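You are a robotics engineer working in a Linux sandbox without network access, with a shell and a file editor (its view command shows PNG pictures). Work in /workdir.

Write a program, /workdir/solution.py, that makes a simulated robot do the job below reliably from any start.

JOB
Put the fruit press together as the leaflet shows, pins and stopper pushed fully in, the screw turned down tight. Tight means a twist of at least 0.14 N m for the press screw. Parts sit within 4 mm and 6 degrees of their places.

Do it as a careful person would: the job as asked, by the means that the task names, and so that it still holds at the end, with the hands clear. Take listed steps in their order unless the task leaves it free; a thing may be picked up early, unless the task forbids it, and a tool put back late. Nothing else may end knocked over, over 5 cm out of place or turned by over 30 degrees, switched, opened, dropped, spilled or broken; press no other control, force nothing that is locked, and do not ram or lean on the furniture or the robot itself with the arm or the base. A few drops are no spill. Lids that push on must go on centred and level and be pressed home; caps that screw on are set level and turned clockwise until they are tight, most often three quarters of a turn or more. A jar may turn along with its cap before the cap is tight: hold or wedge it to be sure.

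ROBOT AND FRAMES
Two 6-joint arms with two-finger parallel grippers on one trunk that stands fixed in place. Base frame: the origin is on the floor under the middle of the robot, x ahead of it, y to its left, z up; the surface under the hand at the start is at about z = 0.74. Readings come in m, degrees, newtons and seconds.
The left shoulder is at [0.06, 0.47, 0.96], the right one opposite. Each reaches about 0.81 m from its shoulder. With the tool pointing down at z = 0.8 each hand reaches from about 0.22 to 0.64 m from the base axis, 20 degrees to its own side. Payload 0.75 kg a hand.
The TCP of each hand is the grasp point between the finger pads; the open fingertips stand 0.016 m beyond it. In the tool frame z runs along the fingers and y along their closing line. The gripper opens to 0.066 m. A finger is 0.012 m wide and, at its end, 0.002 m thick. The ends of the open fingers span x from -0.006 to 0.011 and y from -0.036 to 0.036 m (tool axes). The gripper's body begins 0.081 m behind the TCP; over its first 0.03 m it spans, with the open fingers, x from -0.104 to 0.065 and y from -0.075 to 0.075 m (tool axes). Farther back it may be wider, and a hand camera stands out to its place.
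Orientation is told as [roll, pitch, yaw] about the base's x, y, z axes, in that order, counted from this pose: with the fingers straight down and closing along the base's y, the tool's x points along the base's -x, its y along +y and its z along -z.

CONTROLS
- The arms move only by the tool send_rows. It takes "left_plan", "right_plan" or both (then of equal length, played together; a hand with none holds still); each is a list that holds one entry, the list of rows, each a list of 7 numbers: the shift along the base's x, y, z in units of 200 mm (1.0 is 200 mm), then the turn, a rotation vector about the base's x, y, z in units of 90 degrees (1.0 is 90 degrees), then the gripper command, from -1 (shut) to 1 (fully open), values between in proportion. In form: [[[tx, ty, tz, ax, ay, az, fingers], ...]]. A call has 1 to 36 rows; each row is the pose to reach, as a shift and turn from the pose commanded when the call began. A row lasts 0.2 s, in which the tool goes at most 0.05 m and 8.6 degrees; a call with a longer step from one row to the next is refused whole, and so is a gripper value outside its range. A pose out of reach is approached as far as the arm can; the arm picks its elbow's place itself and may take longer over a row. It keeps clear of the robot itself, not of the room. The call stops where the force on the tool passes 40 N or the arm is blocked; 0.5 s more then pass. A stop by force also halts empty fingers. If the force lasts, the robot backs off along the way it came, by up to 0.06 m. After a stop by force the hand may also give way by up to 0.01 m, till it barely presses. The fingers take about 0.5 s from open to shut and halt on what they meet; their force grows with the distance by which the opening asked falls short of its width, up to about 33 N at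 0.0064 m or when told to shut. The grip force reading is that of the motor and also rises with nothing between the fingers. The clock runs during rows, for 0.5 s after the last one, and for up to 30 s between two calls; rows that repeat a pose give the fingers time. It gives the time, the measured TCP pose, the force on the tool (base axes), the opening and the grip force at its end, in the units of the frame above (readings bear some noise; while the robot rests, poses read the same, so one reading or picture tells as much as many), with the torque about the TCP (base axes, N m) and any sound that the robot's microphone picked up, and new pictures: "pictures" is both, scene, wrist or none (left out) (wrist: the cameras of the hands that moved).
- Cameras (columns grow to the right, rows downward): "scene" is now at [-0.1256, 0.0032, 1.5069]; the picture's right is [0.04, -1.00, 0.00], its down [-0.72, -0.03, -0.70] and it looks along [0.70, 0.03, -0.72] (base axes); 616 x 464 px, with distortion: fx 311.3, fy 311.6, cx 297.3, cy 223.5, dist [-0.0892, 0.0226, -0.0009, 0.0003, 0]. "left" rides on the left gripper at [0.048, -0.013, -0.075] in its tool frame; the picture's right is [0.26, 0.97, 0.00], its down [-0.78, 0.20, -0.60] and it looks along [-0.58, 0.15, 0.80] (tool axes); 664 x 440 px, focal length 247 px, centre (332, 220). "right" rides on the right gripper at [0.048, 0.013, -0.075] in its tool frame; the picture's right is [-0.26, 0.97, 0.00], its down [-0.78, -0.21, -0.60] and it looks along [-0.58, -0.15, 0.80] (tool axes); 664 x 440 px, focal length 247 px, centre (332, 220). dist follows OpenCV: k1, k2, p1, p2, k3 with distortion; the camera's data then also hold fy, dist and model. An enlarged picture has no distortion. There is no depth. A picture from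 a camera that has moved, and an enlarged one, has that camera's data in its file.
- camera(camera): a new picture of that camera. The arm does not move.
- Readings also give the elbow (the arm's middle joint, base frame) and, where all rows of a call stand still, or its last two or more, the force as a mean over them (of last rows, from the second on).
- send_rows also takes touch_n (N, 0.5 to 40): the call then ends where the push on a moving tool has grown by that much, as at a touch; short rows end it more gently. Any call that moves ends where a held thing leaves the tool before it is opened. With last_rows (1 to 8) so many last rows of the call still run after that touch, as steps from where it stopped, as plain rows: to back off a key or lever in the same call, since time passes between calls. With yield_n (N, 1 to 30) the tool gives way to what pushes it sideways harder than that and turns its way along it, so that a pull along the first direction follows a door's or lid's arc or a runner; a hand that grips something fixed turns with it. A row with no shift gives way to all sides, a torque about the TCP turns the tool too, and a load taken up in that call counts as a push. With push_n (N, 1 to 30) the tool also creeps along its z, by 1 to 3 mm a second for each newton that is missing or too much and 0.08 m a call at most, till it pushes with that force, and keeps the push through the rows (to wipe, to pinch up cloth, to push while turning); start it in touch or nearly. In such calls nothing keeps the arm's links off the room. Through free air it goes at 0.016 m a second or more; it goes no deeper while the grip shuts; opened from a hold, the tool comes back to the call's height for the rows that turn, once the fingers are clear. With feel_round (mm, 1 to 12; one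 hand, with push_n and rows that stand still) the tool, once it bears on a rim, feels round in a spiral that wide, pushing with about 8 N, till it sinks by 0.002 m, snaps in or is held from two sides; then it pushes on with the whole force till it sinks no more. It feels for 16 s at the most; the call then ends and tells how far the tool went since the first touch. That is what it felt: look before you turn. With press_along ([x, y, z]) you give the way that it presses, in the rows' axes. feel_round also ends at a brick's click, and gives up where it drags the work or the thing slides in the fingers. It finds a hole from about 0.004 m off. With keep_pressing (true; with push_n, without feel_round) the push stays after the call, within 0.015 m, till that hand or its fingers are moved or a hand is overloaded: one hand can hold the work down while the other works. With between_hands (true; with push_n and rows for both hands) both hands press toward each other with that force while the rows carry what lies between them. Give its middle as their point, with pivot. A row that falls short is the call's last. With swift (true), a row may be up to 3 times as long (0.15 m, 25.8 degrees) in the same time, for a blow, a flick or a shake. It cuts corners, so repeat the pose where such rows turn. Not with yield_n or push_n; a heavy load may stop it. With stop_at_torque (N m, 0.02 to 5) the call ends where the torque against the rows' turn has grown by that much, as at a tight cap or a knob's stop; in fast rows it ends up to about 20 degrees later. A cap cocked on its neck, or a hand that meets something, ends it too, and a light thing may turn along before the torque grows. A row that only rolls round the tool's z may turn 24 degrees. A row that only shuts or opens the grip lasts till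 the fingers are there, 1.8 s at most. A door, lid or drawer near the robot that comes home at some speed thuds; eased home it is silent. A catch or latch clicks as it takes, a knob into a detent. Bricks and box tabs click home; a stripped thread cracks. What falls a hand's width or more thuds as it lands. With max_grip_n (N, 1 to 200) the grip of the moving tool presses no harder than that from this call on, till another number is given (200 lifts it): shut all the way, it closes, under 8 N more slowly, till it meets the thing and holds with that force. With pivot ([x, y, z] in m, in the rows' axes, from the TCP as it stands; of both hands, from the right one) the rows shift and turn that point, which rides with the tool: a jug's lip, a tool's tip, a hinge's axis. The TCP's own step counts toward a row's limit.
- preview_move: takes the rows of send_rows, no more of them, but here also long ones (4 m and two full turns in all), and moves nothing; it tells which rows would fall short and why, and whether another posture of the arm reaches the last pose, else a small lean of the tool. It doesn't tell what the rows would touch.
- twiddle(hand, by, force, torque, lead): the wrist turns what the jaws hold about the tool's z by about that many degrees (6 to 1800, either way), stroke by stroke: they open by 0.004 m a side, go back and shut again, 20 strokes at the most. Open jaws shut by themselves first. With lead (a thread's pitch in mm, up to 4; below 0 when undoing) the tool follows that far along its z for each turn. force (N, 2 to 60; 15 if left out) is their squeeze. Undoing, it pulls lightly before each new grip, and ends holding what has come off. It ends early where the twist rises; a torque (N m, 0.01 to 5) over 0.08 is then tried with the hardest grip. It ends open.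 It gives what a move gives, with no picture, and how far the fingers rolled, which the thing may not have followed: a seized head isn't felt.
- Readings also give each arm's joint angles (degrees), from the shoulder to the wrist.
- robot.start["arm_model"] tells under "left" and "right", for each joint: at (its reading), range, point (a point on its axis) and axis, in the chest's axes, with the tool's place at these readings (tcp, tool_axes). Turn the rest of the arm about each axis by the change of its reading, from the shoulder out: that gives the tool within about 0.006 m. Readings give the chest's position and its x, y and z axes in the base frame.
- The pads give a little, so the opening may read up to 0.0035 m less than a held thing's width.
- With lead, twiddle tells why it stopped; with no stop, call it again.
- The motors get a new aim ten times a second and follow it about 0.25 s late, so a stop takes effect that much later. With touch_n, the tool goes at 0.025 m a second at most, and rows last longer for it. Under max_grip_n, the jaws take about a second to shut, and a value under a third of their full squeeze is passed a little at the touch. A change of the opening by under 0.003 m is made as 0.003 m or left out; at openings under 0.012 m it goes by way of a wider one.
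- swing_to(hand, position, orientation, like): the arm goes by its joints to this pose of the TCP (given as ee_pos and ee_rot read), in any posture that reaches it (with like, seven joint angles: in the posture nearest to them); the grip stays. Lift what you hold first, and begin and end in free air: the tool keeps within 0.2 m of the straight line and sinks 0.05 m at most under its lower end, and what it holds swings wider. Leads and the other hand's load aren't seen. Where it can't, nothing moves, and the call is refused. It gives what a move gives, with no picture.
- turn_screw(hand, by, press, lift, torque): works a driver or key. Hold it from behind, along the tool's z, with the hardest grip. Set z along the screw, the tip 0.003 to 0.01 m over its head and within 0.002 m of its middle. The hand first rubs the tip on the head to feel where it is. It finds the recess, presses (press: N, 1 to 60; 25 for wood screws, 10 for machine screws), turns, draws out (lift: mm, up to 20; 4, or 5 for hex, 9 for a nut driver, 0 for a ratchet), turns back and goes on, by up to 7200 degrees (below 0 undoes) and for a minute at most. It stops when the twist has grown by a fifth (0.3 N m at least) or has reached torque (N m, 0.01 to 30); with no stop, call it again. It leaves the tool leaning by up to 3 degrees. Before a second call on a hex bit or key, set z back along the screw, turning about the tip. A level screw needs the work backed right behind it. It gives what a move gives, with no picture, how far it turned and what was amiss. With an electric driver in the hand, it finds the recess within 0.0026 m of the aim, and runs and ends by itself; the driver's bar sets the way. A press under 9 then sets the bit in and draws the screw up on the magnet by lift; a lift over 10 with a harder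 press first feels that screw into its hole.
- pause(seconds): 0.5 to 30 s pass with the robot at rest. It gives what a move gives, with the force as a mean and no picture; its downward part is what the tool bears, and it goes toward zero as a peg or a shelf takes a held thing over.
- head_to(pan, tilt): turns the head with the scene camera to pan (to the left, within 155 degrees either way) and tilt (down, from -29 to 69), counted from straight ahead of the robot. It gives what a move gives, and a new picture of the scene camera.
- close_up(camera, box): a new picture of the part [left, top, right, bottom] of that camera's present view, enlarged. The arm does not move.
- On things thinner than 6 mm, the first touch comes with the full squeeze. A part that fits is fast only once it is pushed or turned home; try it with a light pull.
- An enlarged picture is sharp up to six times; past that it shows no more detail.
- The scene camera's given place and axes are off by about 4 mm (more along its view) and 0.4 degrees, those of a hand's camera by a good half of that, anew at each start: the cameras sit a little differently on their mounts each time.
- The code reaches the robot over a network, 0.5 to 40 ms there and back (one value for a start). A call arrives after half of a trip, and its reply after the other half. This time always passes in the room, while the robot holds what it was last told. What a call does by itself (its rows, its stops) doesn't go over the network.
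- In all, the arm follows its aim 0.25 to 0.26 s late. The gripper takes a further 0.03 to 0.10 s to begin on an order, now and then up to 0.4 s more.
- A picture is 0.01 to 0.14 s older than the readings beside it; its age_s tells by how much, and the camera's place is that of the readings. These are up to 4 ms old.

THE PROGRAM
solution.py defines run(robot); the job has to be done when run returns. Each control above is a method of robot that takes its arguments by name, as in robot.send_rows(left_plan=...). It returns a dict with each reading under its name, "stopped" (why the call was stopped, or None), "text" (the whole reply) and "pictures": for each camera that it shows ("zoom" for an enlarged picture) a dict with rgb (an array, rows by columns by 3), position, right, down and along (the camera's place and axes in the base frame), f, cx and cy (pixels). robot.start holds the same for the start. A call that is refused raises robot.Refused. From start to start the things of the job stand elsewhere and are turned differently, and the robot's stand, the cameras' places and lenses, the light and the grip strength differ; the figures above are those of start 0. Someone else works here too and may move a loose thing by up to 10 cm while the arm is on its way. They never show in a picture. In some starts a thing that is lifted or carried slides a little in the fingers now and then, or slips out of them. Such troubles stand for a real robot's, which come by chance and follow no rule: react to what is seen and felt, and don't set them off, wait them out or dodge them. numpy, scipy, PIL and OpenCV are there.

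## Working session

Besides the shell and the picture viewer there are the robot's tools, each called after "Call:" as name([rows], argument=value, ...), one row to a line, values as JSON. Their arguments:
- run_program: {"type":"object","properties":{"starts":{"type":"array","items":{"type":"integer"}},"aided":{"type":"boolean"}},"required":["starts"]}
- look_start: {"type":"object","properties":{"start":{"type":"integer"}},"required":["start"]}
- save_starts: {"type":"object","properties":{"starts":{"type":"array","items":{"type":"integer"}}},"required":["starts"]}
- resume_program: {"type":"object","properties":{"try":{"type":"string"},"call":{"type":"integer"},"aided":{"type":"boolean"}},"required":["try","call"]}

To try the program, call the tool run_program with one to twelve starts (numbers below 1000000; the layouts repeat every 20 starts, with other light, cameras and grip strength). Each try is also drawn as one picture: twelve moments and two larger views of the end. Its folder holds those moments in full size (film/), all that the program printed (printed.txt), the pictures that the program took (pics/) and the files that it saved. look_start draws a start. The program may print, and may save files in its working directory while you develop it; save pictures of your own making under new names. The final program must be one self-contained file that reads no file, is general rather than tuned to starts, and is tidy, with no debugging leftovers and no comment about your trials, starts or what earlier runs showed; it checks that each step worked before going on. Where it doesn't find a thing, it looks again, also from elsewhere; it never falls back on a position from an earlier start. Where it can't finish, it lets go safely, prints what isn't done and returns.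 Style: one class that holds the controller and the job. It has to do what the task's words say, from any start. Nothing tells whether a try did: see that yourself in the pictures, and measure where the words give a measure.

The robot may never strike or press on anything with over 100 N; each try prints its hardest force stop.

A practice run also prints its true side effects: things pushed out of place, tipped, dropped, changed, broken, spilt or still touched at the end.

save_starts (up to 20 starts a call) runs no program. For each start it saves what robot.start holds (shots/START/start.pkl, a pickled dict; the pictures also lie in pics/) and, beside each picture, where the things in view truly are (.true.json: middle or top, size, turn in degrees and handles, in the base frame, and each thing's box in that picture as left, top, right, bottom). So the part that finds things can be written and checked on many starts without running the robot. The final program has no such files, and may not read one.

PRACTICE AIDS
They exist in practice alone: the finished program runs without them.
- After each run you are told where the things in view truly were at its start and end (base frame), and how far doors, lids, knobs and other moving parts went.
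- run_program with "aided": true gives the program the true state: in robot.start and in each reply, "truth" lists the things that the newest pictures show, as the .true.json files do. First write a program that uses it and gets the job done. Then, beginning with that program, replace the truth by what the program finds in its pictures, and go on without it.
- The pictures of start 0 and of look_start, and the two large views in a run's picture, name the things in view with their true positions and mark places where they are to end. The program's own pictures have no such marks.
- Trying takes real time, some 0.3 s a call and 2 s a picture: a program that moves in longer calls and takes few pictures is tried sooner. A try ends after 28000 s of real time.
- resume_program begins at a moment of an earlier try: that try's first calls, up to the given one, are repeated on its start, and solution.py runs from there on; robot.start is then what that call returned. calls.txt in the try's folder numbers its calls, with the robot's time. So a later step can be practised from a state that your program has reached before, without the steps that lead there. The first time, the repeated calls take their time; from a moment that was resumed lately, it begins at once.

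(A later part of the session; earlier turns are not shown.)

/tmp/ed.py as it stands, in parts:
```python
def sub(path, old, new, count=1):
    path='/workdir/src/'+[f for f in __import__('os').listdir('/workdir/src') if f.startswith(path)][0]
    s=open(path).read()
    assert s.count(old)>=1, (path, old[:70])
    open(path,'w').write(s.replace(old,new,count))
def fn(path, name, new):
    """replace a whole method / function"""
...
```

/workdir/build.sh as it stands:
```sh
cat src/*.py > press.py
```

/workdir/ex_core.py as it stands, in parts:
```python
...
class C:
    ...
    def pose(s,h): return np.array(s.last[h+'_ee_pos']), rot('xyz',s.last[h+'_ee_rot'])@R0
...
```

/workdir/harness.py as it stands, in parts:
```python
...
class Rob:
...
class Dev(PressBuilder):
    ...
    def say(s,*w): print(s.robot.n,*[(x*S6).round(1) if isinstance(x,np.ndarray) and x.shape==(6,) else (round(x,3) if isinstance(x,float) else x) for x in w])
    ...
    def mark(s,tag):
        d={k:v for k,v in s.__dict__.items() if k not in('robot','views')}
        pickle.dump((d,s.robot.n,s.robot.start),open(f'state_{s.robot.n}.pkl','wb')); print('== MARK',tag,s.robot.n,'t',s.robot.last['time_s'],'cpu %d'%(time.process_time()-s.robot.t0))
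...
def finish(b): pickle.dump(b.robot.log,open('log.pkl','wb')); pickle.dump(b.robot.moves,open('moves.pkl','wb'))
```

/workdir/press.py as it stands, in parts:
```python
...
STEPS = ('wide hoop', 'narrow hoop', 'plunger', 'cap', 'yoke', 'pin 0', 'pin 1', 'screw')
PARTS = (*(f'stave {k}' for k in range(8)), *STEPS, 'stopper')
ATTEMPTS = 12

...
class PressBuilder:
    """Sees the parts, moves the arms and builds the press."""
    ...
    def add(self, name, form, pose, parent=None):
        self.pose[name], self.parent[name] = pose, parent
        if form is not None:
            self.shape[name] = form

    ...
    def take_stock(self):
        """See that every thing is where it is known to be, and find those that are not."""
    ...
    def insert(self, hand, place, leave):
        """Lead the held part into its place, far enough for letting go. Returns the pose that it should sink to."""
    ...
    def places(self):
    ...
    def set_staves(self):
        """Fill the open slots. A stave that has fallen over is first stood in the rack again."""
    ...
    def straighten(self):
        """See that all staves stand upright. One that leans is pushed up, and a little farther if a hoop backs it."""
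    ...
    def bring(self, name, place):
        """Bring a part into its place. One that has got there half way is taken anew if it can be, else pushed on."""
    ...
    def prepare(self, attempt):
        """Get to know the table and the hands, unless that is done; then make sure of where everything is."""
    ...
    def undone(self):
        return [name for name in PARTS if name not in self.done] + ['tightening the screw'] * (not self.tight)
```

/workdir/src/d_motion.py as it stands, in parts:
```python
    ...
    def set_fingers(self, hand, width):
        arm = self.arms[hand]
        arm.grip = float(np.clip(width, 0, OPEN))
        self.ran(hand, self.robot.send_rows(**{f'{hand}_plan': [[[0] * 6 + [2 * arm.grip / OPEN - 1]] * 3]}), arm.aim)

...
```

```bash
cd /workdir && cat src/g_job.py
```

```text
    # ------------------------------------------------------------ the job

    def say(self, *words):
        pass

    def slots(self):
        return [seat(self.pose['base'] @ at(yaw=yaw) @ at(STAVE_RADIUS, 0, SLOT_FLOOR), 12, 4, 0.75)
                for yaw in (22.5, 67.5, 157.5, 112.5, -67.5, -22.5, -112.5, -157.5)]

    def places(self):
        base = self.pose['base']
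        ahead, shoulder, top = base[:3, 0], SLOT_FLOOR + STAVE_SHOULDER, SLOT_FLOOR + STAVE_TOP
        return {
            'wide hoop': seat(base @ at(z=PLATFORM), shoulder - PLATFORM, -10, 1, lead=top - shoulder, most=-10, snug='stave'),
            'narrow hoop': seat(base @ at(z=shoulder), top - shoulder, 6, 1, most=6, snug='stave'),
            'plunger': seat(base @ at(z=PLATFORM), top - PLATFORM, 91, 1.2, tries=3),
            'cap': seat(base @ at(z=159), 12, 9, 1.2),
            'yoke': seat(base @ at(z=SOCKET_FLOOR, yaw=90), 50, 50, 0.75),
            'pin 0': seat(base @ PIN_HOLES[0] @ at(z=12), 24, 24, 0.75, ahead),
            'pin 1': seat(base @ PIN_HOLES[1] @ at(z=12), 24, 24, 0.75, ahead),
            'screw': seat(pose_of(carry(self.pose['yoke'], 0.1884 * UP[None])[0], base[:3, :3]), 36, 35, 1.5, turns=[yaw + half for half in (0, 180) for yaw in (15, 30, 45, 60)]),
            'stopper': seat(base @ SPOUT @ at(z=12), 24, 24, 1, ahead),
        }

    def choose_stave(self, slot, later):
        """The stave for this slot that leaves the easiest ones for the later slots, whose costs are given."""
        waiting, options = [name for name in later if name not in self.done], []
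        for name in waiting:
            rest = np.array([later[other] for other in waiting if other != name], ndmin=2)
            cost = -999 if self.has_entered(name, slot) else min(self.plan(name, slot, self.ways_to_take(name, ['left'])).cost, 99)
            options.append((cost + rest[linear_sum_assignment(rest)].sum(), name))
        return min(options)[1]

    def set_staves(self):
        """Fill the open slots. A stave that has fallen over is first stood in the rack again."""
        staves = [name for name in HOLDERS if kind_of(name) == 'stave' and name not in self.done]
        slots = [slot for slot in self.slots() if all(gap(slot.pose, place.pose)[0] > 8 for place in self.done.values())]
        for name in staves:
            if self.pose[name][2, 2] < 0.9:
                self.move(name, min(self.berths(name), key=lambda berth: self.plan(name, berth).cost))
        ways = {name: self.ways_to_take(name, ['left'], staves) for name in staves}
        costs = {name: [min(self.plan(name, slot, ways[name], staves).cost, 99) for slot in slots] for name in staves}
        for index, slot in enumerate(slots):
            self.bring(self.choose_stave(slot, {name: row[index + 1:] for name, row in costs.items()}), slot)

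    def straighten(self):
        """See that all staves stand upright. One that leans is pushed up, and a little farther if a hoop backs it."""
        staves = {name: slot for name, slot in self.done.items() if kind_of(name) == 'stave'}
        for attempt in range(14):
            self.clear_view()
            views = self.watch('plunger', self.bounds(*staves))
            for name, slot in list(staves.items()) * 2:
                self.review(views, name, postures('stave', slot.pose))
            leans = {name: np.degrees(self.pose[name][:3, 2] @ slot.pose[:3, 0]) for name, slot in staves.items()}
            self.say('leans', np.array(list(leans.values())))
            name = max(leans, key=lambda name: abs(leans[name] - 0.4))
            if abs(leans[name] - 0.4) < 1.5 + 0.1 * attempt:
                return
            home = staves[name].pose
            if leans[name] > 0:
                lean, way, faces = 1, -1, [(1.7, 0, -8), (-0.3, 16, -3), (-0.3, -16, -3), (0.1, 14, 2), (0.1, -14, 2)]
            else:
                lean, way, faces = 2 if 'wide hoop' in self.done else -1, 1, [(-6.8, y, -9) for y in (0, 15, -15)]
            points = carry(self.pose[name] @ at(z=STAVE_TOP), np.array(faces) * MM)
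            self.poke(name, home @ at(pitch=lean), points, way * home[:3, 0])
        raise RuntimeError('the staves do not stand upright')

    def crank_tool(self, azimuth):
        """The pose of the left hand that has its fingertips in the way of the screw's bar at this azimuth."""
        hub = carry(self.pose['screw'], BAR_HEIGHT * MM * UP[None])[0]
        heading = bearing(hub - SHOULDER['left'])
        heading += 0.25 * wrapped(azimuth - heading - 180)
        return self.fingertip(hub + turn('z', azimuth) @ (CRANK, 0, -0.007), tool_axes(heading, 57))

    def sweep(self, start, end, force=0):
        """Lead the fingertips clockwise round the screw. Returns the azimuth that they get to."""
        azimuths = np.linspace(start, end, int((start - end) / 7) + 4)[1:].tolist() + [end] * 3 * (force > 3)
        self.trace('left', map(self.crank_tool, azimuths), force * turn('z', end - 90)[:, 0])
        tip = carry(self.pose['left'], FINGERTIP[None] * MM)[0]
        return end + wrapped(bearing(tip - self.pose['screw'][:3, 3]) - end)

    def sight_screw(self):
        """Find how the yoke leans and how the screw stands in it."""
        views = [self.look('left'), self.look('scene', self.bounds('screw', 'yoke'))]
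        self.put('yoke', self.done['yoke'].pose)
        result = self.locate_hand('left', views, {'yoke': spread((1.3, 0.8, 0.5), (0.3, 1.5, 0.3))})
        share = self.review(views, 'screw', postures('screw', self.pose['screw'])).overall
        p, y = (inverse(self.pose['base']) @ self.pose[n] for n in ('screw', 'yoke'))
        self.say('screw %.2f %.2f' % (result.overall, share), p[:3, 3] * 1e3, bearing(p[:3, 1]) % 180, 'yoke', y[:3, 3] * 1e3, np.degrees(y[0, 2]))
        if share < 0.4:
            raise RuntimeError('the screw is not seen in the yoke')

    def to_go(self):
        """By about how many degrees the screw has to be turned until it bears on the cap."""
        return (self.pose['screw'][2, 3] - TABLE - (CAP_TOP + 1) * MM) / LEAD * 360

    def stroke(self):
        """Push the bar round by half a turn, harder where it resists. Tells whether it stood the hardest push."""
        facing = bearing(SHOULDER['left'] - self.pose['screw'][:3, 3])
        bar, end = facing + wrapped(bearing(self.pose['screw'][:3, 1]) - facing, 180), facing - 107
        self.travel('left', shifted(self.crank_tool(bar + 35), 0.035 * UP))
        self.sight_screw()
        bar += wrapped(bearing(self.pose['screw'][:3, 1]) - bar, 180)
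        self.glide('left', self.crank_tool(bar + 35))
        finger, force = self.sweep(bar + 35, np.clip(bar + 100 - self.to_go(), end, bar + 20)), 2
        while finger > end + 5 and force <= TIGHTENING_FORCE:
            before, finger = finger, self.sweep(finger, finger - (10 if force < 3 else 2), force)
            self.say('step', force, finger, self.arms['left'].force)
            if before - finger < 3:
                force += 6 if self.arms['left'].adrift else 2
            elif before - finger > 8:
                force = max(force - 2, 2)
        turned = finger - 12 - bar
        self.put('screw', self.pose['screw'] @ at(z=turned / 360 * LEAD / MM, yaw=turned))
        self.glide('left', self.crank_tool(finger + 10), push=STILL)
        self.glide('left', shifted(self.pose['left'], 0.035 * UP))
        return force > TIGHTENING_FORCE

    def tighten(self):
        """Turn the screw down by its bar with the shut fingertips until it is on the cap and gives way no more."""
        self.park('right')
        self.parent['screw'], self.arms['left'].grip = 'yoke', 0
        self.shaken = {'pin 0', 'pin 1'}
        for _ in range(16):
            if self.stroke():
                self.sight_screw()
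                if self.to_go() < 70:
                    self.tight = True
                    return
        raise RuntimeError('the screw does not get tight')

    def stand_yoke_up(self):
        """Cranking leaves the yoke leaning in its sockets; a push at a leg brings it upright."""
        home = self.done['yoke'].pose
        for _ in range(4):
            self.clear_view()
            views = self.watch('yoke', self.bounds('screw', 'yoke', 'base'))
            self.review(views, 'yoke', [home @ at(z=25) @ at(roll=lean) @ at(z=-25) for lean in (0, 1.8, -1.8)])
            off = carry(inverse(home) @ self.pose['yoke'], np.array([(0, 0, 0.212)]))[0, 1]
            self.say('yoke off', off * 1e3)
            if abs(off) < 0.002:
                return
            points = carry(self.pose['yoke'], np.array([(leg, np.sign(off) * 7, 190) for leg in (-98, 98)]) * MM)
            self.poke('yoke', home, points, -np.sign(off) * home[:3, 1])

    def is_free(self, name, pose, berth):
        """Whether no other thing comes so near to a part at this pose, the table and its holder aside."""
        holder = HOLDERS.get(name, [None])[0] if pose[2, 2] > 0.9 else None
        around = self.solids([thing for thing in self.others(name) if thing != holder])
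        return distances(carry(pose, self.shape[name].skin), *around).min() > berth

    def berths(self, name):
        """The free places in the holder that a stave, the yoke or the screw came in."""
        kind = kind_of(name)
        depth, least = {'stave': (11.6, 6), 'yoke': (41.8, 41), 'screw': (42, 41)}.get(kind, (0, 0))
        poses = [self.pose[holder] @ pose for other, (holder, pose) in HOLDERS.items() if kind_of(other) == kind]
        return [seat(pose, depth, least, 0.75, turns=(0, 180)) for pose in poses
                if depth and self.is_free(name, pose, 0.008)]

    def spots(self, name, stances):
        """Free places for putting a part down: its berths, then the table between the two arms."""
        yield from self.berths(name)
        for y, x, stance in product((0, 60, -60, 120, -120, 180, -180, 260, -260), (340, 280, 400), stances):
            pose = at(x, y, TABLE / MM) @ stance
            if self.is_free(name, pose, 0.03):
                yield seat(pose, 0, 0, 2)

    def restage(self, name, place):
        """Move a part to a spot from where one grasp serves to bring it to its place."""
        self.strayed.add(name)
        known, ways, options = self.pose[name], self.ways_to_take(name), []
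        stances = [stance for stance in STEADY[kind_of(name)] if abs(stance[1, 2]) < 0.01 and stance[2, 2] > -0.9]
        for spot in self.spots(name, stances):
            first = self.plan(name, spot, ways)
            if first.cost < np.inf:
                self.put(name, spot.pose)
                options.append(Record(cost=first.cost + min(self.plan(name, place).cost, 99), first=first, spot=spot))
                self.put(name, known)
                self.say('spot', spot.pose[:3, 3], spot.pose[:3, 2], first.cost, options[-1].cost)
                if cheapest(options).cost < 10 + 2 * len(options) or len(options) > 20:
                    break
        if not options:
            raise RuntimeError(f'no grasp serves for the {name}')
        best = cheapest(options)
        self.take(name, best.first)
        self.leave(best.first.hand, best.spot)
        if not self.sight(best.first.hand, name):
            self.lost.add(name)
            raise RuntimeError(f'the {name} has not stayed where it was put')

    def move(self, name, place):
        """Take a part to a place and leave it there. Returns the hand that did it."""
        plan = self.plan(name, place)
        if plan.cost > 30:
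            self.restage(name, place)
            plan = self.plan(name, place)
        if plan.cost < np.inf:
            self.say('>>', name, plan.hand, plan.cost, plan.grasp.pose[:3, 3] * 1e3, plan.grasp.pose[:3, 2], plan.grasp.bother)
        self.take(name, plan)
        self.leave(plan.hand, place)
        self.tried[plan.key] -= 1
        return plan.hand

    def has_entered(self, name, place):
        """Whether a part stands in the way that leads into its place."""
        short, aside, lean = self.shortfall(name, place)
        return aside < 5 and lean < 12 and -3 < short < (place.depth + place.lead) / MM - 2

    def shortfall(self, name, place):
        """How far a part is short of its place and how far beside it, in millimetres, and by how much it leans."""
        miss = (place.pose - self.pose[name])[:3, 3] / MM
        lean = np.degrees(np.linalg.norm(np.cross(place.pose[:3, 2], self.pose[name][:3, 2])))
        return miss @ place.axis, np.linalg.norm(np.cross(miss, place.axis)), lean

    def push_in(self, name, place, force):
        """Push a part that is short of its place: a pin is gripped for that, others are pressed down from above."""
        if place.axis @ UP > -0.5:
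            plan = self.plan(name, place)
            self.say('regrip', name, plan.cost)
            self.grip(name, plan)
            self.push_home(plan.hand, place)
            self.let_go(plan.hand)
            self.tried[plan.key] -= 0.9
            return plan.hand
        skin = self.bounds(name)
        top = skin[skin[:, 2] > skin[:, 2].max() - 0.002]
        points = top[::len(top) // 6 + 1] if 'hoop' in name else [top.mean(axis=0)]
        return self.poke(name, self.homed(name, place), points, -UP, force, place.snug)

    def sight_seat(self, name, place, hand=None):
        """Fit a part on its way into its place, with a hand that is near it or else with a clear view.

        Returns the share of its edges that were met.
        """
        if hand:
            views = [self.look(hand), *self.watch(name)]
            self.locate_hand(hand, views, {name: self.looseness(name)})
        else:
            self.clear_view()
            self.put(name, self.homed(name, place))
            views = self.watch(name)
        guesses = postures(kind_of(name), self.pose[name])
        guesses += [shifted(guesses[0], -out * place.axis) for out in np.arange(0, place.depth + place.lead + 0.004, 0.005)]
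        share = self.review(views, name, guesses).overall
        self.say('<< seat', name, hand, 'share %.2f short %.1f aside %.1f lean %.1f' % (share, *self.shortfall(name, place)))
        return share

    def press_in(self, name, place, hand):
        """See that a part sits in its place, and push it there if need be. A hand before a pin would hide it."""
        for force in (2, 4, 7, 10, None):
            seen = place.axis @ UP < -0.5 and self.sight_seat(name, place, hand) > 0.55
            if not (seen or self.sight_seat(name, place) > 0.4) or self.shortfall(name, place)[1] > 8:
                self.lost.add(name)
                raise RuntimeError(f'the {name} is not seen in its place')
            if self.shortfall(name, place)[0] < 2.8:
                return
            if force:
                hand = self.push_in(name, place, force)
        raise RuntimeError(f'the {name} does not go fully in')

    def bring(self, name, place):
        """Bring a part into its place. One that has got there half way is taken anew if it can be, else pushed on."""
        if self.has_entered(name, place) and (self.shortfall(name, place)[0] < 2 or self.plan(name, place).cost > 30):
            place.pose, hand = self.homed(name, place), 'left'
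        else:
            hand = self.move(name, place)
        self.press_in(name, place, hand)
        self.done[name] = place
        self.mark(name)

    def build(self):
        """Do the job. After a mishap, take stock and go on from what is there."""
        for attempt in range(ATTEMPTS):
            try:
                self.prepare(attempt)
                self.assemble()
                if not self.undone():
                    print('The press is put together.')
                    return
            except (RuntimeError, ValueError, self.robot.Refused) as mishap:
                print(f'Mishap: {mishap}.')
                self.mark('mishap')
        for step in (self.free_hands, self.free_hands, self.clear_view):
            with suppress(RuntimeError, ValueError, self.robot.Refused):
                step()
        print('Not done:', ', '.join(self.undone()) or 'the last check')

    def assemble(self):
        """Go through the leaflet's steps that are not done yet."""
        self.set_staves()
        for name in STEPS:
            if name not in self.done:
                self.take_stock()
                if name in ('wide hoop', 'narrow hoop', 'plunger'):
                    self.straighten()
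                self.bring(name, self.places()[name])
        if not self.tight:
            self.tighten()
            self.mark('tight')
        self.stand_yoke_up()
        for name in sorted(self.shaken):
            self.press_in(name, self.done[name], self.push_in(name, self.done[name], 0))
            self.shaken.discard(name)
        if 'stopper' not in self.done:
            self.bring('stopper', self.places()['stopper'])
        self.take_stock()

    def put_away(self, hand):
        """Put down what the hand holds at the first spot that it can get it to, at worst just as it hangs."""
        arm = self.arms[hand]
        name = arm.holds
        if self.lift(hand, arm.way_back):
            with suppress(RuntimeError):
                self.lost.add(name)
                self.sight_load(hand, 2)
                self.lost.discard(name)
        if not self.grips(hand) or self.room(self.bounds(name), self.obstacles(hand)) < -0.003:
            self.let_go(hand)
        else:
            stances = [stance for stance in STEADY[kind_of(name)] if abs(stance[1, 2]) < 0.01]
            hanging = [rested(kind_of(name), at(yaw=yaw) @ self.pose[name]) for yaw in (0, 45, -45)]
            for spot in chain(self.spots(name, stances), self.spots(name, hanging)):
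                if spot.depth and (name in self.lost or self.tried[name] > 1):
                    continue
                if self.way_to_unload(hand, spot).cost < 30:
                    self.tried[name] += 1
                    self.leave(hand, spot)
                    break
            else:
                raise RuntimeError(f'there is no spot for the {name}')
        self.lost.add(name)

    def free_hands(self):
        for hand, arm in self.arms.items():
            if arm.holds:
                self.put_away(hand)

    def prepare(self, attempt):
        """Get to know the table and the hands, unless that is done; then make sure of where everything is."""
        if not self.ready:
            for hand in SIDE:
                self.wake(hand)
            self.survey(attempt)
            for hand in SIDE:
                self.calibrate(hand)
                self.park(hand)
            self.ready = True
        self.free_hands()
        self.take_stock()
        self.mark('ready')

    def undone(self):
        return [name for name in PARTS if name not in self.done] + ['tightening the screw'] * (not self.tight)
```

```bash
cd /workdir && cat harness.py && cat tmp/sol_full.py && cat sm.sh && cat ins.py && cat st.py && cat ed.py && cat r.sh && nproc && free -g && ls runs | tail -30
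```

```text
"""practice harness: logs calls, draws fits, saves state"""
import sys,os,pickle,time,traceback
sys.path.insert(0,'/workdir')
import press
from press import *
from dv import overlay
from PIL import Image
np.set_printoptions(precision=2,suppress=True,linewidth=200)
S6=np.array([1e3]*3+[57.3]*3)
LIMIT=1000
class TimeUp(Exception): pass
class Rob:
    def __init__(s,r,n=0): s.r=r; s.n=n; s.start=r.start; s.Refused=r.Refused; s.last=r.start; s.truth={}; s.t0=time.process_time(); s.log=[]; s.moves=[]
    def __getattr__(s,k):
        f=getattr(s.r,k)
        def g(**kw):
            if time.process_time()-s.t0>LIMIT: raise TimeUp()
            r=f(**kw); s.n+=1
            if 'left_ee_pos' in r:
                s.last=r
                if r['stopped']: print('#',s.n,'STOP',r['stopped'])
                for l in r['text'].split('\n'):
                    if any(w in l for w in('sound','heard','click','thud','crack','short','slip')): print('#',s.n,l[:150])
            if 'truth' in r: s.truth=r['truth']
            s.log.append((s.n,k,r.get('text')))
            return r
        return g
class Dev(PressBuilder):
    draw=True
    def fit(s,views,free,names=None,hunt=True):
        top=sys._getframe(1).f_code.co_name not in('search','review','match','watch') and not(sys._getframe(1).f_code.co_name=='sight' and len(free)==1)
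        if top and s.draw: pre=pickle.dumps((s.pose,s.parent,free,names,hunt,[(v.camera,v.f,v.centre,v.n) for v in views]))
        r=PressBuilder.fit(s,views,free,names,hunt)
        if top and s.draw:
            os.makedirs('fits',exist_ok=True); s.k=getattr(s,'k',0)+1
            open(f'fits/{views[-1].n:04d}_{s.k}.pkl','wb').write(pre)
            for v in views: Image.fromarray(overlay(s,v,names)).save(f'fits/{v.n:04d}.jpg',quality=88)
        return r
    def review(s,views,name,guesses,*a):
        r=PressBuilder.review(s,views,name,guesses,*a)
        if s.draw:
            os.makedirs('fits',exist_ok=True)
            for v in views: Image.fromarray(overlay(s,v)).save(f'fits/{v.n:04d}.jpg',quality=88)
        return r
    def say(s,*w): print(s.robot.n,*[(x*S6).round(1) if isinstance(x,np.ndarray) and x.shape==(6,) else (round(x,3) if isinstance(x,float) else x) for x in w])
    def follow(s,hand,path,*a,**k):
        arm=s.arms[hand]; q0=arm.joints; tr=arm.trim.copy(); r=PressBuilder.follow(s,hand,path,*a,**k)
        s.robot.moves.append(dict(n=s.robot.n,hand=hand,q0=q0,path=np.array(path),q=arm.joints,trim=tr,holds=arm.holds,free=(a[0] if a else k.get('push')) is None,force=arm.force)); return r
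    def sight(s,hand,name,*a,**k):
        h0=s.pose[hand]; p0=s.pose[name]; s.views=[]
        ok=PressBuilder.sight(s,hand,name,*a,**k); r=s.last_sight
        if s.draw:
            for v in s.views: Image.fromarray(overlay(s,v)).save(f'fits/{v.n:04d}.jpg',quality=88)
        s.say('  sight',name,'all %.2f part %.2f/%d'%(r.overall,r.share[name],r.amount[name]),'hand',twist_between(h0,s.pose[hand]),'part',twist_between(p0,s.pose[name]),'w %.1f'%(s.arms[hand].width*1e3)); return ok
    def view_of(s,c,p):
        v=PressBuilder.view_of(s,c,p); v.n=s.robot.n; s.views=getattr(s,'views',[])[-3:]+[v]; return v
    def truth(s,name):
        """truth of the thing nearest to the model's, against the model (both relative to the base)"""
        T=s.robot.truth
        if isinstance(T,dict): T=T.get('things',[])
        if not T: return
        off=s.pose['base'][:3,3]-(.585,.05,.74); sk=SHAPES[kind_of(name)].skin
        mid=carry(s.pose[name],((sk.min(0)+sk.max(0))/2)[None])[0]-off
        t=min(T,key=lambda t:np.linalg.norm(np.array(t['centre'])-mid))
        print('   TRUTH',name,t['name'],(np.array(t['centre'])*1e3).round(1),t['yaw'],t['tilt'],'model',(mid*1e3).round(1))
    def mark(s,tag):
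        d={k:v for k,v in s.__dict__.items() if k not in('robot','views')}
        pickle.dump((d,s.robot.n,s.robot.start),open(f'state_{s.robot.n}.pkl','wb')); print('== MARK',tag,s.robot.n,'t',s.robot.last['time_s'],'cpu %d'%(time.process_time()-s.robot.t0))
def fresh(robot): return Dev(Rob(robot))
def resume(robot,run,n):
    import glob
    d,n,start=pickle.load(open(glob.glob(f'/workdir/runs/{run:03d}_*/state_{n}.pkl')[0] if isinstance(run,int) else f'/workdir/runs/{run}/state_{n}.pkl','rb'))
    b=Dev.__new__(Dev); b.__dict__.update(d); b.robot=Rob(robot,n); b.robot.start=start
    for name in b.things(): b.shape[name]=SHAPES[kind_of(name)]
    for k,v in dict(tried=Counter(),lost=set(),strayed=set(),shaken=set(),ready=True,tight=False).items(): b.__dict__.setdefault(k,v)
    b.parent["leaflet"]="rack"
    b.add('trunk',SHAPES['trunk'],np.eye(4))
    if int(str(run)[:3])<42:
        for n in ('pin 0','pin 1','stopper'):
            b.pose[n]=b.pose[n]@at(z=35)
            if not isinstance(b.done,list) and n in b.done: b.done[n].pose=b.done[n].pose@at(z=35)
    if isinstance(b.done,list): b.done={n:(b.places()[n] if n in b.places() else b.slots()[k]) for k,n in enumerate(b.done)}
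    for n,p in b.places().items():
        if n not in b.done and b.shortfall(n,p)[1]<6 and abs(b.shortfall(n,p)[0])<6: b.done[n]=p
    for h,a in b.arms.items():
        for f in (1,-1): b.shape[f'{h} finger {f}']=finger_shape(f)
        if h+' grip' not in b.pose: b.add(h+' grip',None,b.pose[h],h)
        a.__dict__.setdefault('adrift',False); a.__dict__.setdefault('post',None); a.__dict__.setdefault("way_back",UP); a.__dict__.setdefault('held_width',a.width)
        if a.trim.ndim>1: a.trim=a.trim[0]*.3
    return b
def finish(b): pickle.dump(b.robot.log,open('log.pkl','wb')); pickle.dump(b.robot.moves,open('moves.pkl','wb'))
import sys; sys.path.insert(0,'/workdir')
from harness import *
def run(robot):
    out=sys.stdout; sys.stdout=open('out.txt','w',buffering=1)
    b=fresh(robot)
    try: b.build()
    except Exception: traceback.print_exc(limit=-3,file=sys.stdout); b.mark('fail')
    finish(b); sys.stdout=out
# summary of a batch: sh sm.sh 037 [width] [lines]
for d in /workdir/runs/$1_*; do [ -f $d/out.txt ] && cp $d/out.txt $d/printed.txt; echo "== $(basename $d) last: $(grep MARK $d/printed.txt | tail -1)"; grep -E "Mishap|STOP|Not done|put together|Error|TimeUp|^# |poke [a-z]|recognise" $d/printed.txt | grep -v "^# [13] " | sed 's/stopped in row//; s/; the commanded pose.*//; s/(the readings are.*//; s/out of reach, approached as far as the arm can//' | cut -c1-${2:-130} | head -${3:-12}; done
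"""attempts per insertion: ins.py glob"""
import sys,glob,re,collections
out=collections.defaultdict(list)
for f in sorted(sum((glob.glob(f'/workdir/runs/{g}*/printed.txt') for g in sys.argv[1:]),[])):
    name=None;k=0;i=0
    for l in open(f):
        m=re.search(r'>> ([a-z ]+?)( \d)? (left|right)',l)
        if m: name=m[1]+(m[2] if m[1]=='pin' else '');k=0
        if name=='stave' and m: name='stave#%d'%i
        if 'MARK stave' in l: i+=1
        if ' settled ' in l: k+=1
        if name and ('<< seat' in l or 'does not go in' in l) and k: out[name].append(str(k)+('!' if 'does not' in l else '')); k=0
for n,v in out.items(): print(n,*v)
"""offline: load a marked state"""
import sys; sys.path.insert(0,'/workdir')
from harness import *
class R: start=None; Refused=Exception
def load(run,n):
    b=resume(R(),run,n); b.draw=False; return b
def show(b,names=None):
    for n in names or b.things():
        p=b.pose[n]; print(n,(p[:3,3]*1e3).round(1),'yaw %.1f'%bearing(p[:3,0]),'z',p[:3,2].round(3))
def sub(path, old, new, count=1):
    path='/workdir/src/'+[f for f in __import__('os').listdir('/workdir/src') if f.startswith(path)][0]
    s=open(path).read()
    assert s.count(old)>=1, (path, old[:70])
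    open(path,'w').write(s.replace(old,new,count))
def fn(path, name, new):
    """replace a whole method / function"""
    import re
    path='/workdir/src/'+[f for f in __import__('os').listdir('/workdir/src') if f.startswith(path)][0]
    s=open(path).read()
    m=re.search(r'^( *)def '+name+r'\(',s,re.M); assert m,(path,name)
    ind=len(m.group(1)); lines=s[m.start():].split('\n'); k=1
    while k<len(lines) and (not lines[k].strip() or len(lines[k])-len(lines[k].lstrip())>ind): k+=1
    while not lines[k-1].strip(): k-=1
    rest='\n'.join(lines[k:])
    new=new.strip('\n')
    open(path,'w').write(s[:m.start()]+(new+'\n'+rest if new else rest.lstrip('\n')))
# run a scratch script from tmp/ with /workdir importable
python -c "import sys; sys.path.insert(0,'/workdir'); sys.argv=sys.argv[1:]; exec(compile(open(sys.argv[0]).read(),sys.argv[0],'exec'))" "$@"
2
               total        used        free      shared  buff/cache   available
Mem:               3           0           3           0           0           3
Swap:              0           0           0
040_start44
041_start41
041_start43
041_start44
042_start45
042_start46
042_start47
042_start49
042_start51
042_start52
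043_start45
044_start53
045_start53
046_start54
046_start55
046_start56
046_start57
046_start58
046_start59
046_start60
046_start61
047_start30
047_start40
047_start41
047_start43
047_start49
047_start62
047_start63
047_start64
048_start63
```

```bash
cd /workdir && grep -l "left the tool" runs/04*/printed.txt; for f in $(grep -l "left the tool" runs/04*/printed.txt); do echo == $f; grep -v watch $f | grep -B3 -A6 "STOP.*left the tool" | cut -c1-210 | grep -v "^# [0-9]* stopped" | head -60; done | head -120
```

```text
runs/042_start49/printed.txt
runs/047_start40/printed.txt
runs/047_start49/printed.txt
runs/047_start64/printed.txt
== runs/042_start49/printed.txt
279 slid 0 [ 1.3 -0.4 26.8  0.  -0.   0.4]
281   sight wide hoop all 0.87 part 0.89/302 hand [ 0.6 -0.4 -0.5  0.  -0.   0.1] part [ 0.9  0.6 -1.2  1.   0.6  0.1] w 2.3
281 leave 0.0 -0.01
# 282 STOP stopped in row 5 (left hand): the held thing left the tool; the commanded pose is now the measured one
Mishap: the wide hoop has slipped out of the fingers.
== MARK mishap 283 t 485.3
289 glance wide hoop 0.25/289 leaflet 0.00/0
290 stock wide hoop 0.23 249.0
291 recognise wide hoop 0.255 28.0 [0.58 0.05 0.82] [0.1  0.09 0.99]
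292 match wide hoop 0.362 [0.7  0.16 0.76] [0. 0. 1.]
== runs/047_start40/printed.txt
206 slid 0 [ 0.5 -0.3 28.4 -0.1 -0.2  0. ]
208   sight stave 6 all 0.86 part 0.92/86 hand [-0.3 -0.2 -0.   0.  -0.3  0. ] part [-0.2  0.8  1.   0.5  0.2 -0.1] w 38.1
208 leave 9.892
# 209 STOP stopped in row 6 (left hand): the held thing left the tool; the commanded pose is now the measured one
Mishap: the stave 6 has slipped out of the fingers.
== MARK mishap 209 t 366.3 cpu 129
214 glance trunk 0.00/0 stave 6 0.00/1 leaflet 0.00/0
218 stock stave 6 0.145 162.728
224 match stave 6 0.366 [0.58 0.29 0.81] [ 0.64 -0.46 -0.62]
229 recognise stave 6 0.284 55.184 0.12/72 0.47/72 0.22/47 [0.58 0.29 0.81] [ 0.65 -0.44 -0.62]
--
== MARK stave 6 323 t 589.8 cpu 302
323 >> stave 0 left 0.319 [ -2.5   0.  108. ] [ 0.    0.77 -0.64] 0.0
327   sight stave 0 all 0.88 part 0.89/99 hand [-0.2  0.4  0.1  0.1  0.   0. ] part [-0.1 -0.   0.1  0.1 -0.  -0.2] w 25.8
# 332 STOP stopped in row 3 (left hand): the held thing left the tool; the commanded pose is now the measured one
Mishap: the fingers have missed the stave 0.
== MARK mishap 336 t 617.8 cpu 305
340 glance trunk 0.00/0 stave 3 0.28/61 stave 7 0.52/72 leaflet 0.00/0
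344 stock stave 3 0.847 166.369
347 stock stave 0 0.923 161.599
== MARK ready 347 t 625.5 cpu 308
--
== MARK ready 368 t 655.9 cpu 313
368 >> stave 0 left 0.665 [ -2.5   0.  108. ] [ 0.    0.64 -0.77] 0.0
371   sight stave 0 all 0.88 part 0.90/103 hand [-0.3  0.3 -0.1  0.1  0.  -0. ] part [-0.1 -0.1 -0.1 -0.1  0.  -0.4] w 26.1
# 376 STOP stopped in row 3 (left hand): the held thing left the tool; the commanded pose is now the measured one
Mishap: the fingers have missed the stave 0.
== MARK mishap 380 t 684.0 cpu 316
384 glance trunk 0.00/0 leaflet 0.00/0
388 stock stave 0 0.913 161.593
== MARK ready 388 t 691.5 cpu 317
388 >> stave 0 left 0.605 [ -2.5   0.  112. ] [ 0.    0.77 -0.64] 0.5
== runs/047_start49/printed.txt
354 slid 0 [-0.8  1.4 23.8  0.4  0.3  0.3]
356   sight wide hoop all 0.84 part 0.89/300 hand [ 0.9 -1.  -0.3  0.3 -0.1 -0. ] part [ 1.4  0.3 -2.   1.3  0.6  0.2] w 2.3
356 leave 0.0
# 357 STOP stopped in row 15 (left hand): the held thing left the tool; the commanded pose is now the measured one
Mishap: the wide hoop has slipped out of the fingers.
== MARK mishap 357 t 590.3 cpu 187
362 glance trunk 0.00/0 wide hoop 0.34/377 leaflet 0.00/0
366 stock wide hoop 0.179 494.0
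372 match wide hoop 0.231 [0.41 0.16 0.8 ] [0.76 0.17 0.62]
372 match wide hoop 0.222 [0.41 0.11 0.81] [0.69 0.2  0.7 ]
--
457 >> narrow hoop left 0.165 [66.4   3.87 22.3 ] [ 0.   -0.64 -0.77] 0.0
460   sight narrow hoop all 0.84 part 0.84/396 hand [-1.  -0.5 -1.2 -0.   0.1 -0. ] part [-0.  -0.3 -0.1 -0.1  0.1 -0. ] w 25.9
465 slid 0 [ 1.   0.5 11.4  0.2 -0.5 -0.1]
# 466 STOP stopped in row 5 (left hand): the held thing left the tool; the commanded pose is now the measured one
Mishap: the narrow hoop has slipped out of the fingers.
== MARK mishap 466 t 803.5 cpu 280
471 glance trunk 0.00/0 narrow hoop 0.31/286 leaflet 0.00/0
474 stock narrow hoop 0.24 412.944
482 recognise narrow hoop 0.637 398.736 0.50/240 0.77/214 0.65/168 [0.43 0.43 0.74] [ 0.01 -0.    1.  ]
== MARK ready 482 t 819.6 cpu 285
--
653 glance trunk 0.00/0 stave 0 0.59/53 leaflet 0.00/0
653 >> pin 0 right 0.5 [ -8.68   0.   -31.69] [0.5  0.   0.87] 0.5
656   sight pin 0 all 0.71 part 0.87/58 hand [2.5 0.1 0.6 0.1 0.1 0. ] part [-0.2 -0.5  0.1 -0.   0.  -0.8] w 38.0
# 660 STOP stopped in row 6 (right hand): the held thing left the tool; the commanded pose is now the measured one
Mishap: the pin 0 has slipped out of the fingers.
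== MARK mishap 660 t 1113.9 cpu 359
665 glance trunk 0.00/0 plunger 0.59/32 pin 0 0.24/67 leaflet 0.00/0
668 stock pin 0 0.219 82.803
677 recognise pin 0 0.686 99.406 0.65/60 0.76/58 0.52/23 [ 0.61 -0.22  0.76] [ 0.99 -0.11 -0.01]
== MARK ready 677 t 1131.5 cpu 363
== runs/047_start64/printed.txt
== MARK stave 5 169 t 297.4 cpu 109
169 >> stave 7 left 2.627 [-14.26  -0.   113.15] [ 0.77  0.   -0.64] 1.3
173   sight stave 7 all 0.83 part 0.93/80 hand [ 0.3  0.8 -0.2 -0.1 -0.2 -0. ] part [ 0.3 -0.1 -0.1  0.1 -0.1 -0. ] w 52.0
# 177 STOP stopped in row 6 (left hand): the held thing left the tool; the commanded pose is now the measured one
Mishap: the stave 7 has slipped out of the fingers.
== MARK mishap 177 t 317.5 cpu 114
182 glance trunk 0.00/0 stave 7 0.46/147 leaflet 0.00/0
186 stock stave 7 0.515 150.34
== MARK ready 186 t 326.2 cpu 115
186 >> stave 7 left 2.697 [ -9.12   0.   119.28] [ 0.77  0.   -0.64] 1.0
```

```bash
cd /workdir && cp -r src old/src_048 && cat > tmp/e1.py <<'EOF'
from ed import *
fn('g','build','''
    def build(self):
        """Do the job. After a mishap, take stock and go on from what is there, unless it keeps failing at one step."""
        failures = Counter()
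        while max(failures.values(), default=0) < ATTEMPTS:
            try:
                self.prepare(failures.total())
                self.assemble()
                print('The press is put together.')
                return
            except (RuntimeError, ValueError, self.robot.Refused) as mishap:
                print(f'Mishap: {mishap}.')
                failures[len(self.undone())] += 1
                self.mark('mishap')
        for step in (self.free_hands, self.free_hands, self.clear_view):
            with suppress(RuntimeError, ValueError, self.robot.Refused):
                step()
        print('Not done:', ', '.join(self.undone()) or 'the last check')
'''.replace('failures.total()','sum(failures.values())'))
sub('a','ATTEMPTS = 12','ATTEMPTS = 10')
EOF
sh r.sh tmp/e1.py; sh build.sh; python --version
cat >> harness.py <<'EOF'
class Dropper(Dev):
    """practice only: lets chosen parts fall while they are carried, to exercise the recovery"""
    fuse=None; to_drop=()
    def take(s,name,plan):
        s.fuse=None
        PressBuilder.take(s,name,plan)
        if name in s.to_drop:
            s.to_drop.remove(name); s.fuse=int(s.rng.integers(1,17))
    def send(s,hand,aims):
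        arm=s.arms[hand]
        if s.fuse is None or not arm.holds: return PressBuilder.send(s,hand,aims)
        k=min(s.fuse,max(len(aims)-8,1)); s.fuse=None
        PressBuilder.send(s,hand,aims[:k])
        name=arm.holds
        if not name: return False
        s.say('INJECT',name,'row',k,s.pose[name][:3,3])
        arm.holds=None; s.parent[name]=None; s.lost.add(name); s.strayed.add(name)
        s.set_fingers(hand,max(arm.width+0.008,0.0125))
        raise RuntimeError(f'the {name} has slipped out of the fingers')
def dropper(robot,names,skip=False):
    b=Dropper(Rob(robot)); b.rng=np.random.default_rng(int(time.time()*1e3)%10**6); b.to_drop=list(names(b.rng))
    if skip:
        press.STEPS=press.STEPS[2:]; b.set_staves=lambda:None; b.straighten=lambda:None
    return b
EOF
sed -i 's/^LIMIT=1000/LIMIT=1400/' harness.py
cat > tmp/sol_dropB.py <<'EOF'
import sys; sys.path.insert(0,'/workdir')
from harness import *
def run(robot):
    out=sys.stdout; sys.stdout=open('out.txt','w',buffering=1)
    b=dropper(robot,lambda r:['plunger','cap','yoke','pin 0','pin 1','screw','stopper'],True)
    b.tighten=lambda:setattr(b,'tight',True)
    try: b.build()
    except Exception: traceback.print_exc(limit=-3,file=sys.stdout); b.mark('fail')
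    finish(b); sys.stdout=out
EOF
cat > tmp/sol_dropA.py <<'EOF'
import sys; sys.path.insert(0,'/workdir')
from harness import *
def run(robot):
    out=sys.stdout; sys.stdout=open('out.txt','w',buffering=1)
    b=dropper(robot,lambda r:[f'stave {k}' for k in r.choice(8,4,replace=False)]+['wide hoop','narrow hoop'])
    def assemble():
        b.set_staves()
        for name in STEPS[:2]:
            if name not in b.done: b.take_stock(); b.straighten(); b.bring(name,b.places()[name])
    b.assemble=assemble
    try: b.build()
    except Exception: traceback.print_exc(limit=-3,file=sys.stdout); b.mark('fail')
    finish(b); sys.stdout=out
EOF
python - <<'EOF'
s=open('/workdir/harness.py').read()
s=s.replace("d={k:v for k,v in s.__dict__.items() if k not in('robot','views')}","d={k:v for k,v in s.__dict__.items() if k not in('robot','views') and not callable(v)}")
open('/workdir/harness.py','w').write(s)
EOF
sed -i 's/Mishap|STOP/Mishap|INJECT|STOP/' sm.sh
cp tmp/sol_dropA.py solution.py; python -c "import harness"
```

```text
Python 3.13.15
```

Call:
run_program(starts=[0,1,2,3])

```text
start 0: the program ran to its end; ended at 504 s after 285 calls; force stops 0; side effects: none; picture: runs/049_start0/film.png
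truly, at the start (base frame, m): basket stave middle [0.6, 0.441, 0.801], turned -90.0 degrees; basket stave middle [0.6, 0.377, 0.801], turned -90.0 degrees; basket stave middle [0.6, 0.313, 0.801], turned -90.0 degrees; basket stave middle [0.6, 0.249, 0.801], turned -90.0 degrees; basket stave middle [0.66, 0.441, 0.801], turned -90.0 degrees; basket stave middle [0.66, 0.377, 0.801], turned -90.0 degrees; basket stave middle [0.66, 0.313, 0.801], turned -90.0 degrees; basket stave middle [0.66, 0.249, 0.801], turned -90.0 degrees; wide black hoop middle [0.382, 0.277, 0.753], turned -82.0 degrees; narrow bright hoop middle [0.384, 0.468, 0.748], turned -107.0 degrees; press plunger middle [0.36, -0.065, 0.807], turned -67.0 degrees; thrust cap middle [0.468, -0.287, 0.75], turned -117.0 degrees; press yoke middle [0.565, -0.385, 0.856], turned 0.0 degrees; yoke pin middle [0.601, -0.213, 0.761], turned -90.0 degrees; yoke pin middle [0.601, -0.255, 0.761], turned -90.0 degrees; spout stopper middle [0.601, -0.297, 0.761], turned -90.0 degrees
truly, at the end (base frame, m): basket stave middle [0.6, 0.441, 0.801], turned -90.0 degrees; basket stave middle [0.528, 0.074, 0.821], turned 67.0 degrees; basket stave middle [0.561, 0.106, 0.821], turned 23.0 degrees; basket stave middle [0.642, 0.074, 0.821], turned -67.0 degrees; basket stave middle [0.66, 0.441, 0.801], turned -90.0 degrees; basket stave middle [0.609, 0.107, 0.821], turned -23.0 degrees; basket stave middle [0.66, 0.313, 0.801], turned -90.0 degrees; basket stave middle [0.724, 0.183, 0.747], turned -176.0 degrees; wide black hoop middle [0.382, 0.277, 0.753], turned -82.0 degrees; narrow bright hoop middle [0.384, 0.468, 0.748], turned -107.0 degrees; press plunger middle [0.36, -0.065, 0.807],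 turned -67.0 degrees; thrust cap middle [0.468, -0.287, 0.75], turned -117.0 degrees; press yoke middle [0.565, -0.385, 0.856], turned 0.0 degrees; yoke pin middle [0.601, -0.213, 0.761], turned -90.0 degrees; yoke pin middle [0.601, -0.255, 0.761], turned -90.0 degrees; spout stopper middle [0.601, -0.297, 0.761], turned -90.0 degrees

start 1: the program ran to its end; ended at 326 s after 175 calls; force stops 0; side effects: none; picture: runs/049_start1/film.png
truly, at the start (base frame, m): basket stave middle [0.6, 0.441, 0.801], turned -90.0 degrees; basket stave middle [0.6, 0.377, 0.801], turned -90.0 degrees; basket stave middle [0.6, 0.313, 0.801], turned -90.0 degrees; basket stave middle [0.6, 0.249, 0.801], turned -90.0 degrees; basket stave middle [0.66, 0.441, 0.801], turned -90.0 degrees; basket stave middle [0.66, 0.377, 0.801], turned -90.0 degrees; basket stave middle [0.66, 0.313, 0.801], turned -90.0 degrees; basket stave middle [0.66, 0.249, 0.801], turned -90.0 degrees; wide black hoop middle [0.403, 0.271, 0.753], turned -79.0 degrees; narrow bright hoop middle [0.389, 0.448, 0.748], turned -86.0 degrees; press plunger middle [0.443, -0.168, 0.807], turned -73.0 degrees; thrust cap middle [0.536, -0.295, 0.75], turned -85.0 degrees; press yoke middle [0.565, -0.385, 0.856], turned 0.0 degrees; yoke pin middle [0.601, -0.213, 0.761], turned -90.0 degrees; yoke pin middle [0.601, -0.255, 0.761], turned -90.0 degrees; spout stopper middle [0.601, -0.297, 0.761], turned -90.0 degrees
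truly, at the end (base frame, m): basket stave middle [0.6, 0.441, 0.801], turned -90.0 degrees; basket stave middle [0.6, 0.377, 0.801], turned -90.0 degrees; basket stave middle [0.6, 0.313, 0.801], turned -90.0 degrees; basket stave middle [0.642, 0.073, 0.821], turned -67.0 degrees; basket stave middle [0.66, 0.441, 0.801], turned -90.0 degrees; basket stave middle [0.728, 0.282, 0.747], turned -160.0 degrees; basket stave middle [0.66, 0.313, 0.801], turned -90.0 degrees; basket stave middle [0.66, 0.249, 0.801], turned -90.0 degrees; wide black hoop middle [0.403, 0.271, 0.753], turned -79.0 degrees; narrow bright hoop middle [0.389, 0.448, 0.748], turned -86.0 degrees; press plunger middle [0.443, -0.168, 0.807], turned -73.0 degrees; thrust cap middle [0.536, -0.295, 0.75], turned -85.0 degrees; press yoke middle [0.565, -0.385, 0.856], turned 0.0 degrees; yoke pin middle [0.601, -0.213, 0.761], turned -90.0 degrees; yoke pin middle [0.601, -0.255, 0.761], turned -90.0 degrees; spout stopper middle [0.601, -0.297, 0.761], turned -90.0 degrees

start 2: the program ran to its end; ended at 1016 s after 479 calls; force stops 0; side effects: none; picture: runs/049_start2/film.png
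truly, at the start (base frame, m): basket stave middle [0.6, 0.441, 0.801], turned -90.0 degrees; basket stave middle [0.6, 0.377, 0.801], turned -90.0 degrees; basket stave middle [0.6, 0.313, 0.801], turned -90.0 degrees; basket stave middle [0.6, 0.249, 0.801], turned -90.0 degrees; basket stave middle [0.66, 0.441, 0.801], turned -90.0 degrees; basket stave middle [0.66, 0.377, 0.801], turned -90.0 degrees; basket stave middle [0.66, 0.313, 0.801], turned -90.0 degrees; basket stave middle [0.66, 0.249, 0.801], turned -90.0 degrees; wide black hoop middle [0.388, 0.176, 0.753], turned -123.0 degrees; narrow bright hoop middle [0.369, 0.376, 0.748], turned -92.0 degrees; press plunger middle [0.479, -0.166, 0.807], turned -107.0 degrees; thrust cap middle [0.51, -0.297, 0.75], turned -98.0 degrees; press yoke middle [0.565, -0.385, 0.856], turned 0.0 degrees; yoke pin middle [0.601, -0.213, 0.761], turned -90.0 degrees; yoke pin middle [0.595, -0.256, 0.761], turned -85.0 degrees; spout stopper middle [0.601, -0.297, 0.761], turned -90.0 degrees
truly, at the end (base frame, m): basket stave middle [0.638, 0.518, 0.753], turned -23.0 degrees; basket stave middle [0.6, 0.377, 0.801], turned -90.0 degrees; basket stave middle [0.642, 0.073, 0.821], turned -67.0 degrees; basket stave middle [0.6, 0.249, 0.801], turned 90.0 degrees; basket stave middle [0.609, 0.106, 0.821], turned -22.0 degrees; basket stave middle [0.672, 0.379, 0.801], turned -90.0 degrees; basket stave middle [0.66, 0.313, 0.801], turned -90.0 degrees; basket stave middle [0.671, 0.249, 0.801], turned -90.0 degrees; wide black hoop middle [0.388, 0.176, 0.753], turned -123.0 degrees; narrow bright hoop middle [0.369, 0.376, 0.748], turned -92.0 degrees; press plunger middle [0.479, -0.166, 0.807],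 turned -107.0 degrees; thrust cap middle [0.51, -0.297, 0.75], turned -98.0 degrees; press yoke middle [0.565, -0.385, 0.856], turned 0.0 degrees; yoke pin middle [0.601, -0.213, 0.761], turned -90.0 degrees; yoke pin middle [0.595, -0.256, 0.761], turned -85.0 degrees; spout stopper middle [0.601, -0.297, 0.761], turned -90.0 degrees

start 3: the program ran to its end; ended at 495 s after 197 calls; force stops 0; side effects: none; picture: runs/049_start3/film.png
truly, at the start (base frame, m): basket stave middle [0.6, 0.441, 0.801], turned -90.0 degrees; basket stave middle [0.6, 0.377, 0.801], turned -90.0 degrees; basket stave middle [0.6, 0.313, 0.801], turned -90.0 degrees; basket stave middle [0.6, 0.249, 0.801], turned -90.0 degrees; basket stave middle [0.66, 0.441, 0.801], turned -90.0 degrees; basket stave middle [0.66, 0.377, 0.801], turned -90.0 degrees; basket stave middle [0.66, 0.313, 0.801], turned -90.0 degrees; basket stave middle [0.66, 0.249, 0.801], turned -90.0 degrees; wide black hoop middle [0.383, 0.272, 0.753], turned -95.0 degrees; narrow bright hoop middle [0.411, 0.489, 0.748], turned -72.0 degrees; press plunger middle [0.389, -0.122, 0.807], turned -84.0 degrees; thrust cap middle [0.433, -0.251, 0.75], turned -109.0 degrees; press yoke middle [0.565, -0.385, 0.856], turned 0.0 degrees; yoke pin middle [0.601, -0.213, 0.761], turned -90.0 degrees; yoke pin middle [0.601, -0.255, 0.761], turned -90.0 degrees; spout stopper middle [0.601, -0.297, 0.761], turned -90.0 degrees
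truly, at the end (base frame, m): basket stave middle [0.6, 0.441, 0.801], turned -90.0 degrees; basket stave middle [0.6, 0.377, 0.801], turned -90.0 degrees; basket stave middle [0.668, 0.191, 0.747], turned -95.0 degrees; basket stave middle [0.6, 0.249, 0.801], turned -90.0 degrees; basket stave middle [0.66, 0.441, 0.801], turned -90.0 degrees; basket stave middle [0.66, 0.377, 0.801], turned -90.0 degrees; basket stave middle [0.66, 0.313, 0.801], turned -90.0 degrees; basket stave middle [0.668, 0.25, 0.802], turned -88.0 degrees; wide black hoop middle [0.383, 0.272, 0.753], turned -95.0 degrees; narrow bright hoop middle [0.411, 0.489, 0.748], turned -72.0 degrees; press plunger middle [0.389, -0.122, 0.807], turned -84.0 degrees; thrust cap middle [0.433, -0.251, 0.75], turned -109.0 degrees; press yoke middle [0.565, -0.385, 0.856], turned 0.0 degrees; yoke pin middle [0.601, -0.213, 0.761], turned -90.0 degrees; yoke pin middle [0.601, -0.255, 0.761], turned -90.0 degrees; spout stopper middle [0.601, -0.297, 0.761], turned -90.0 degrees
```

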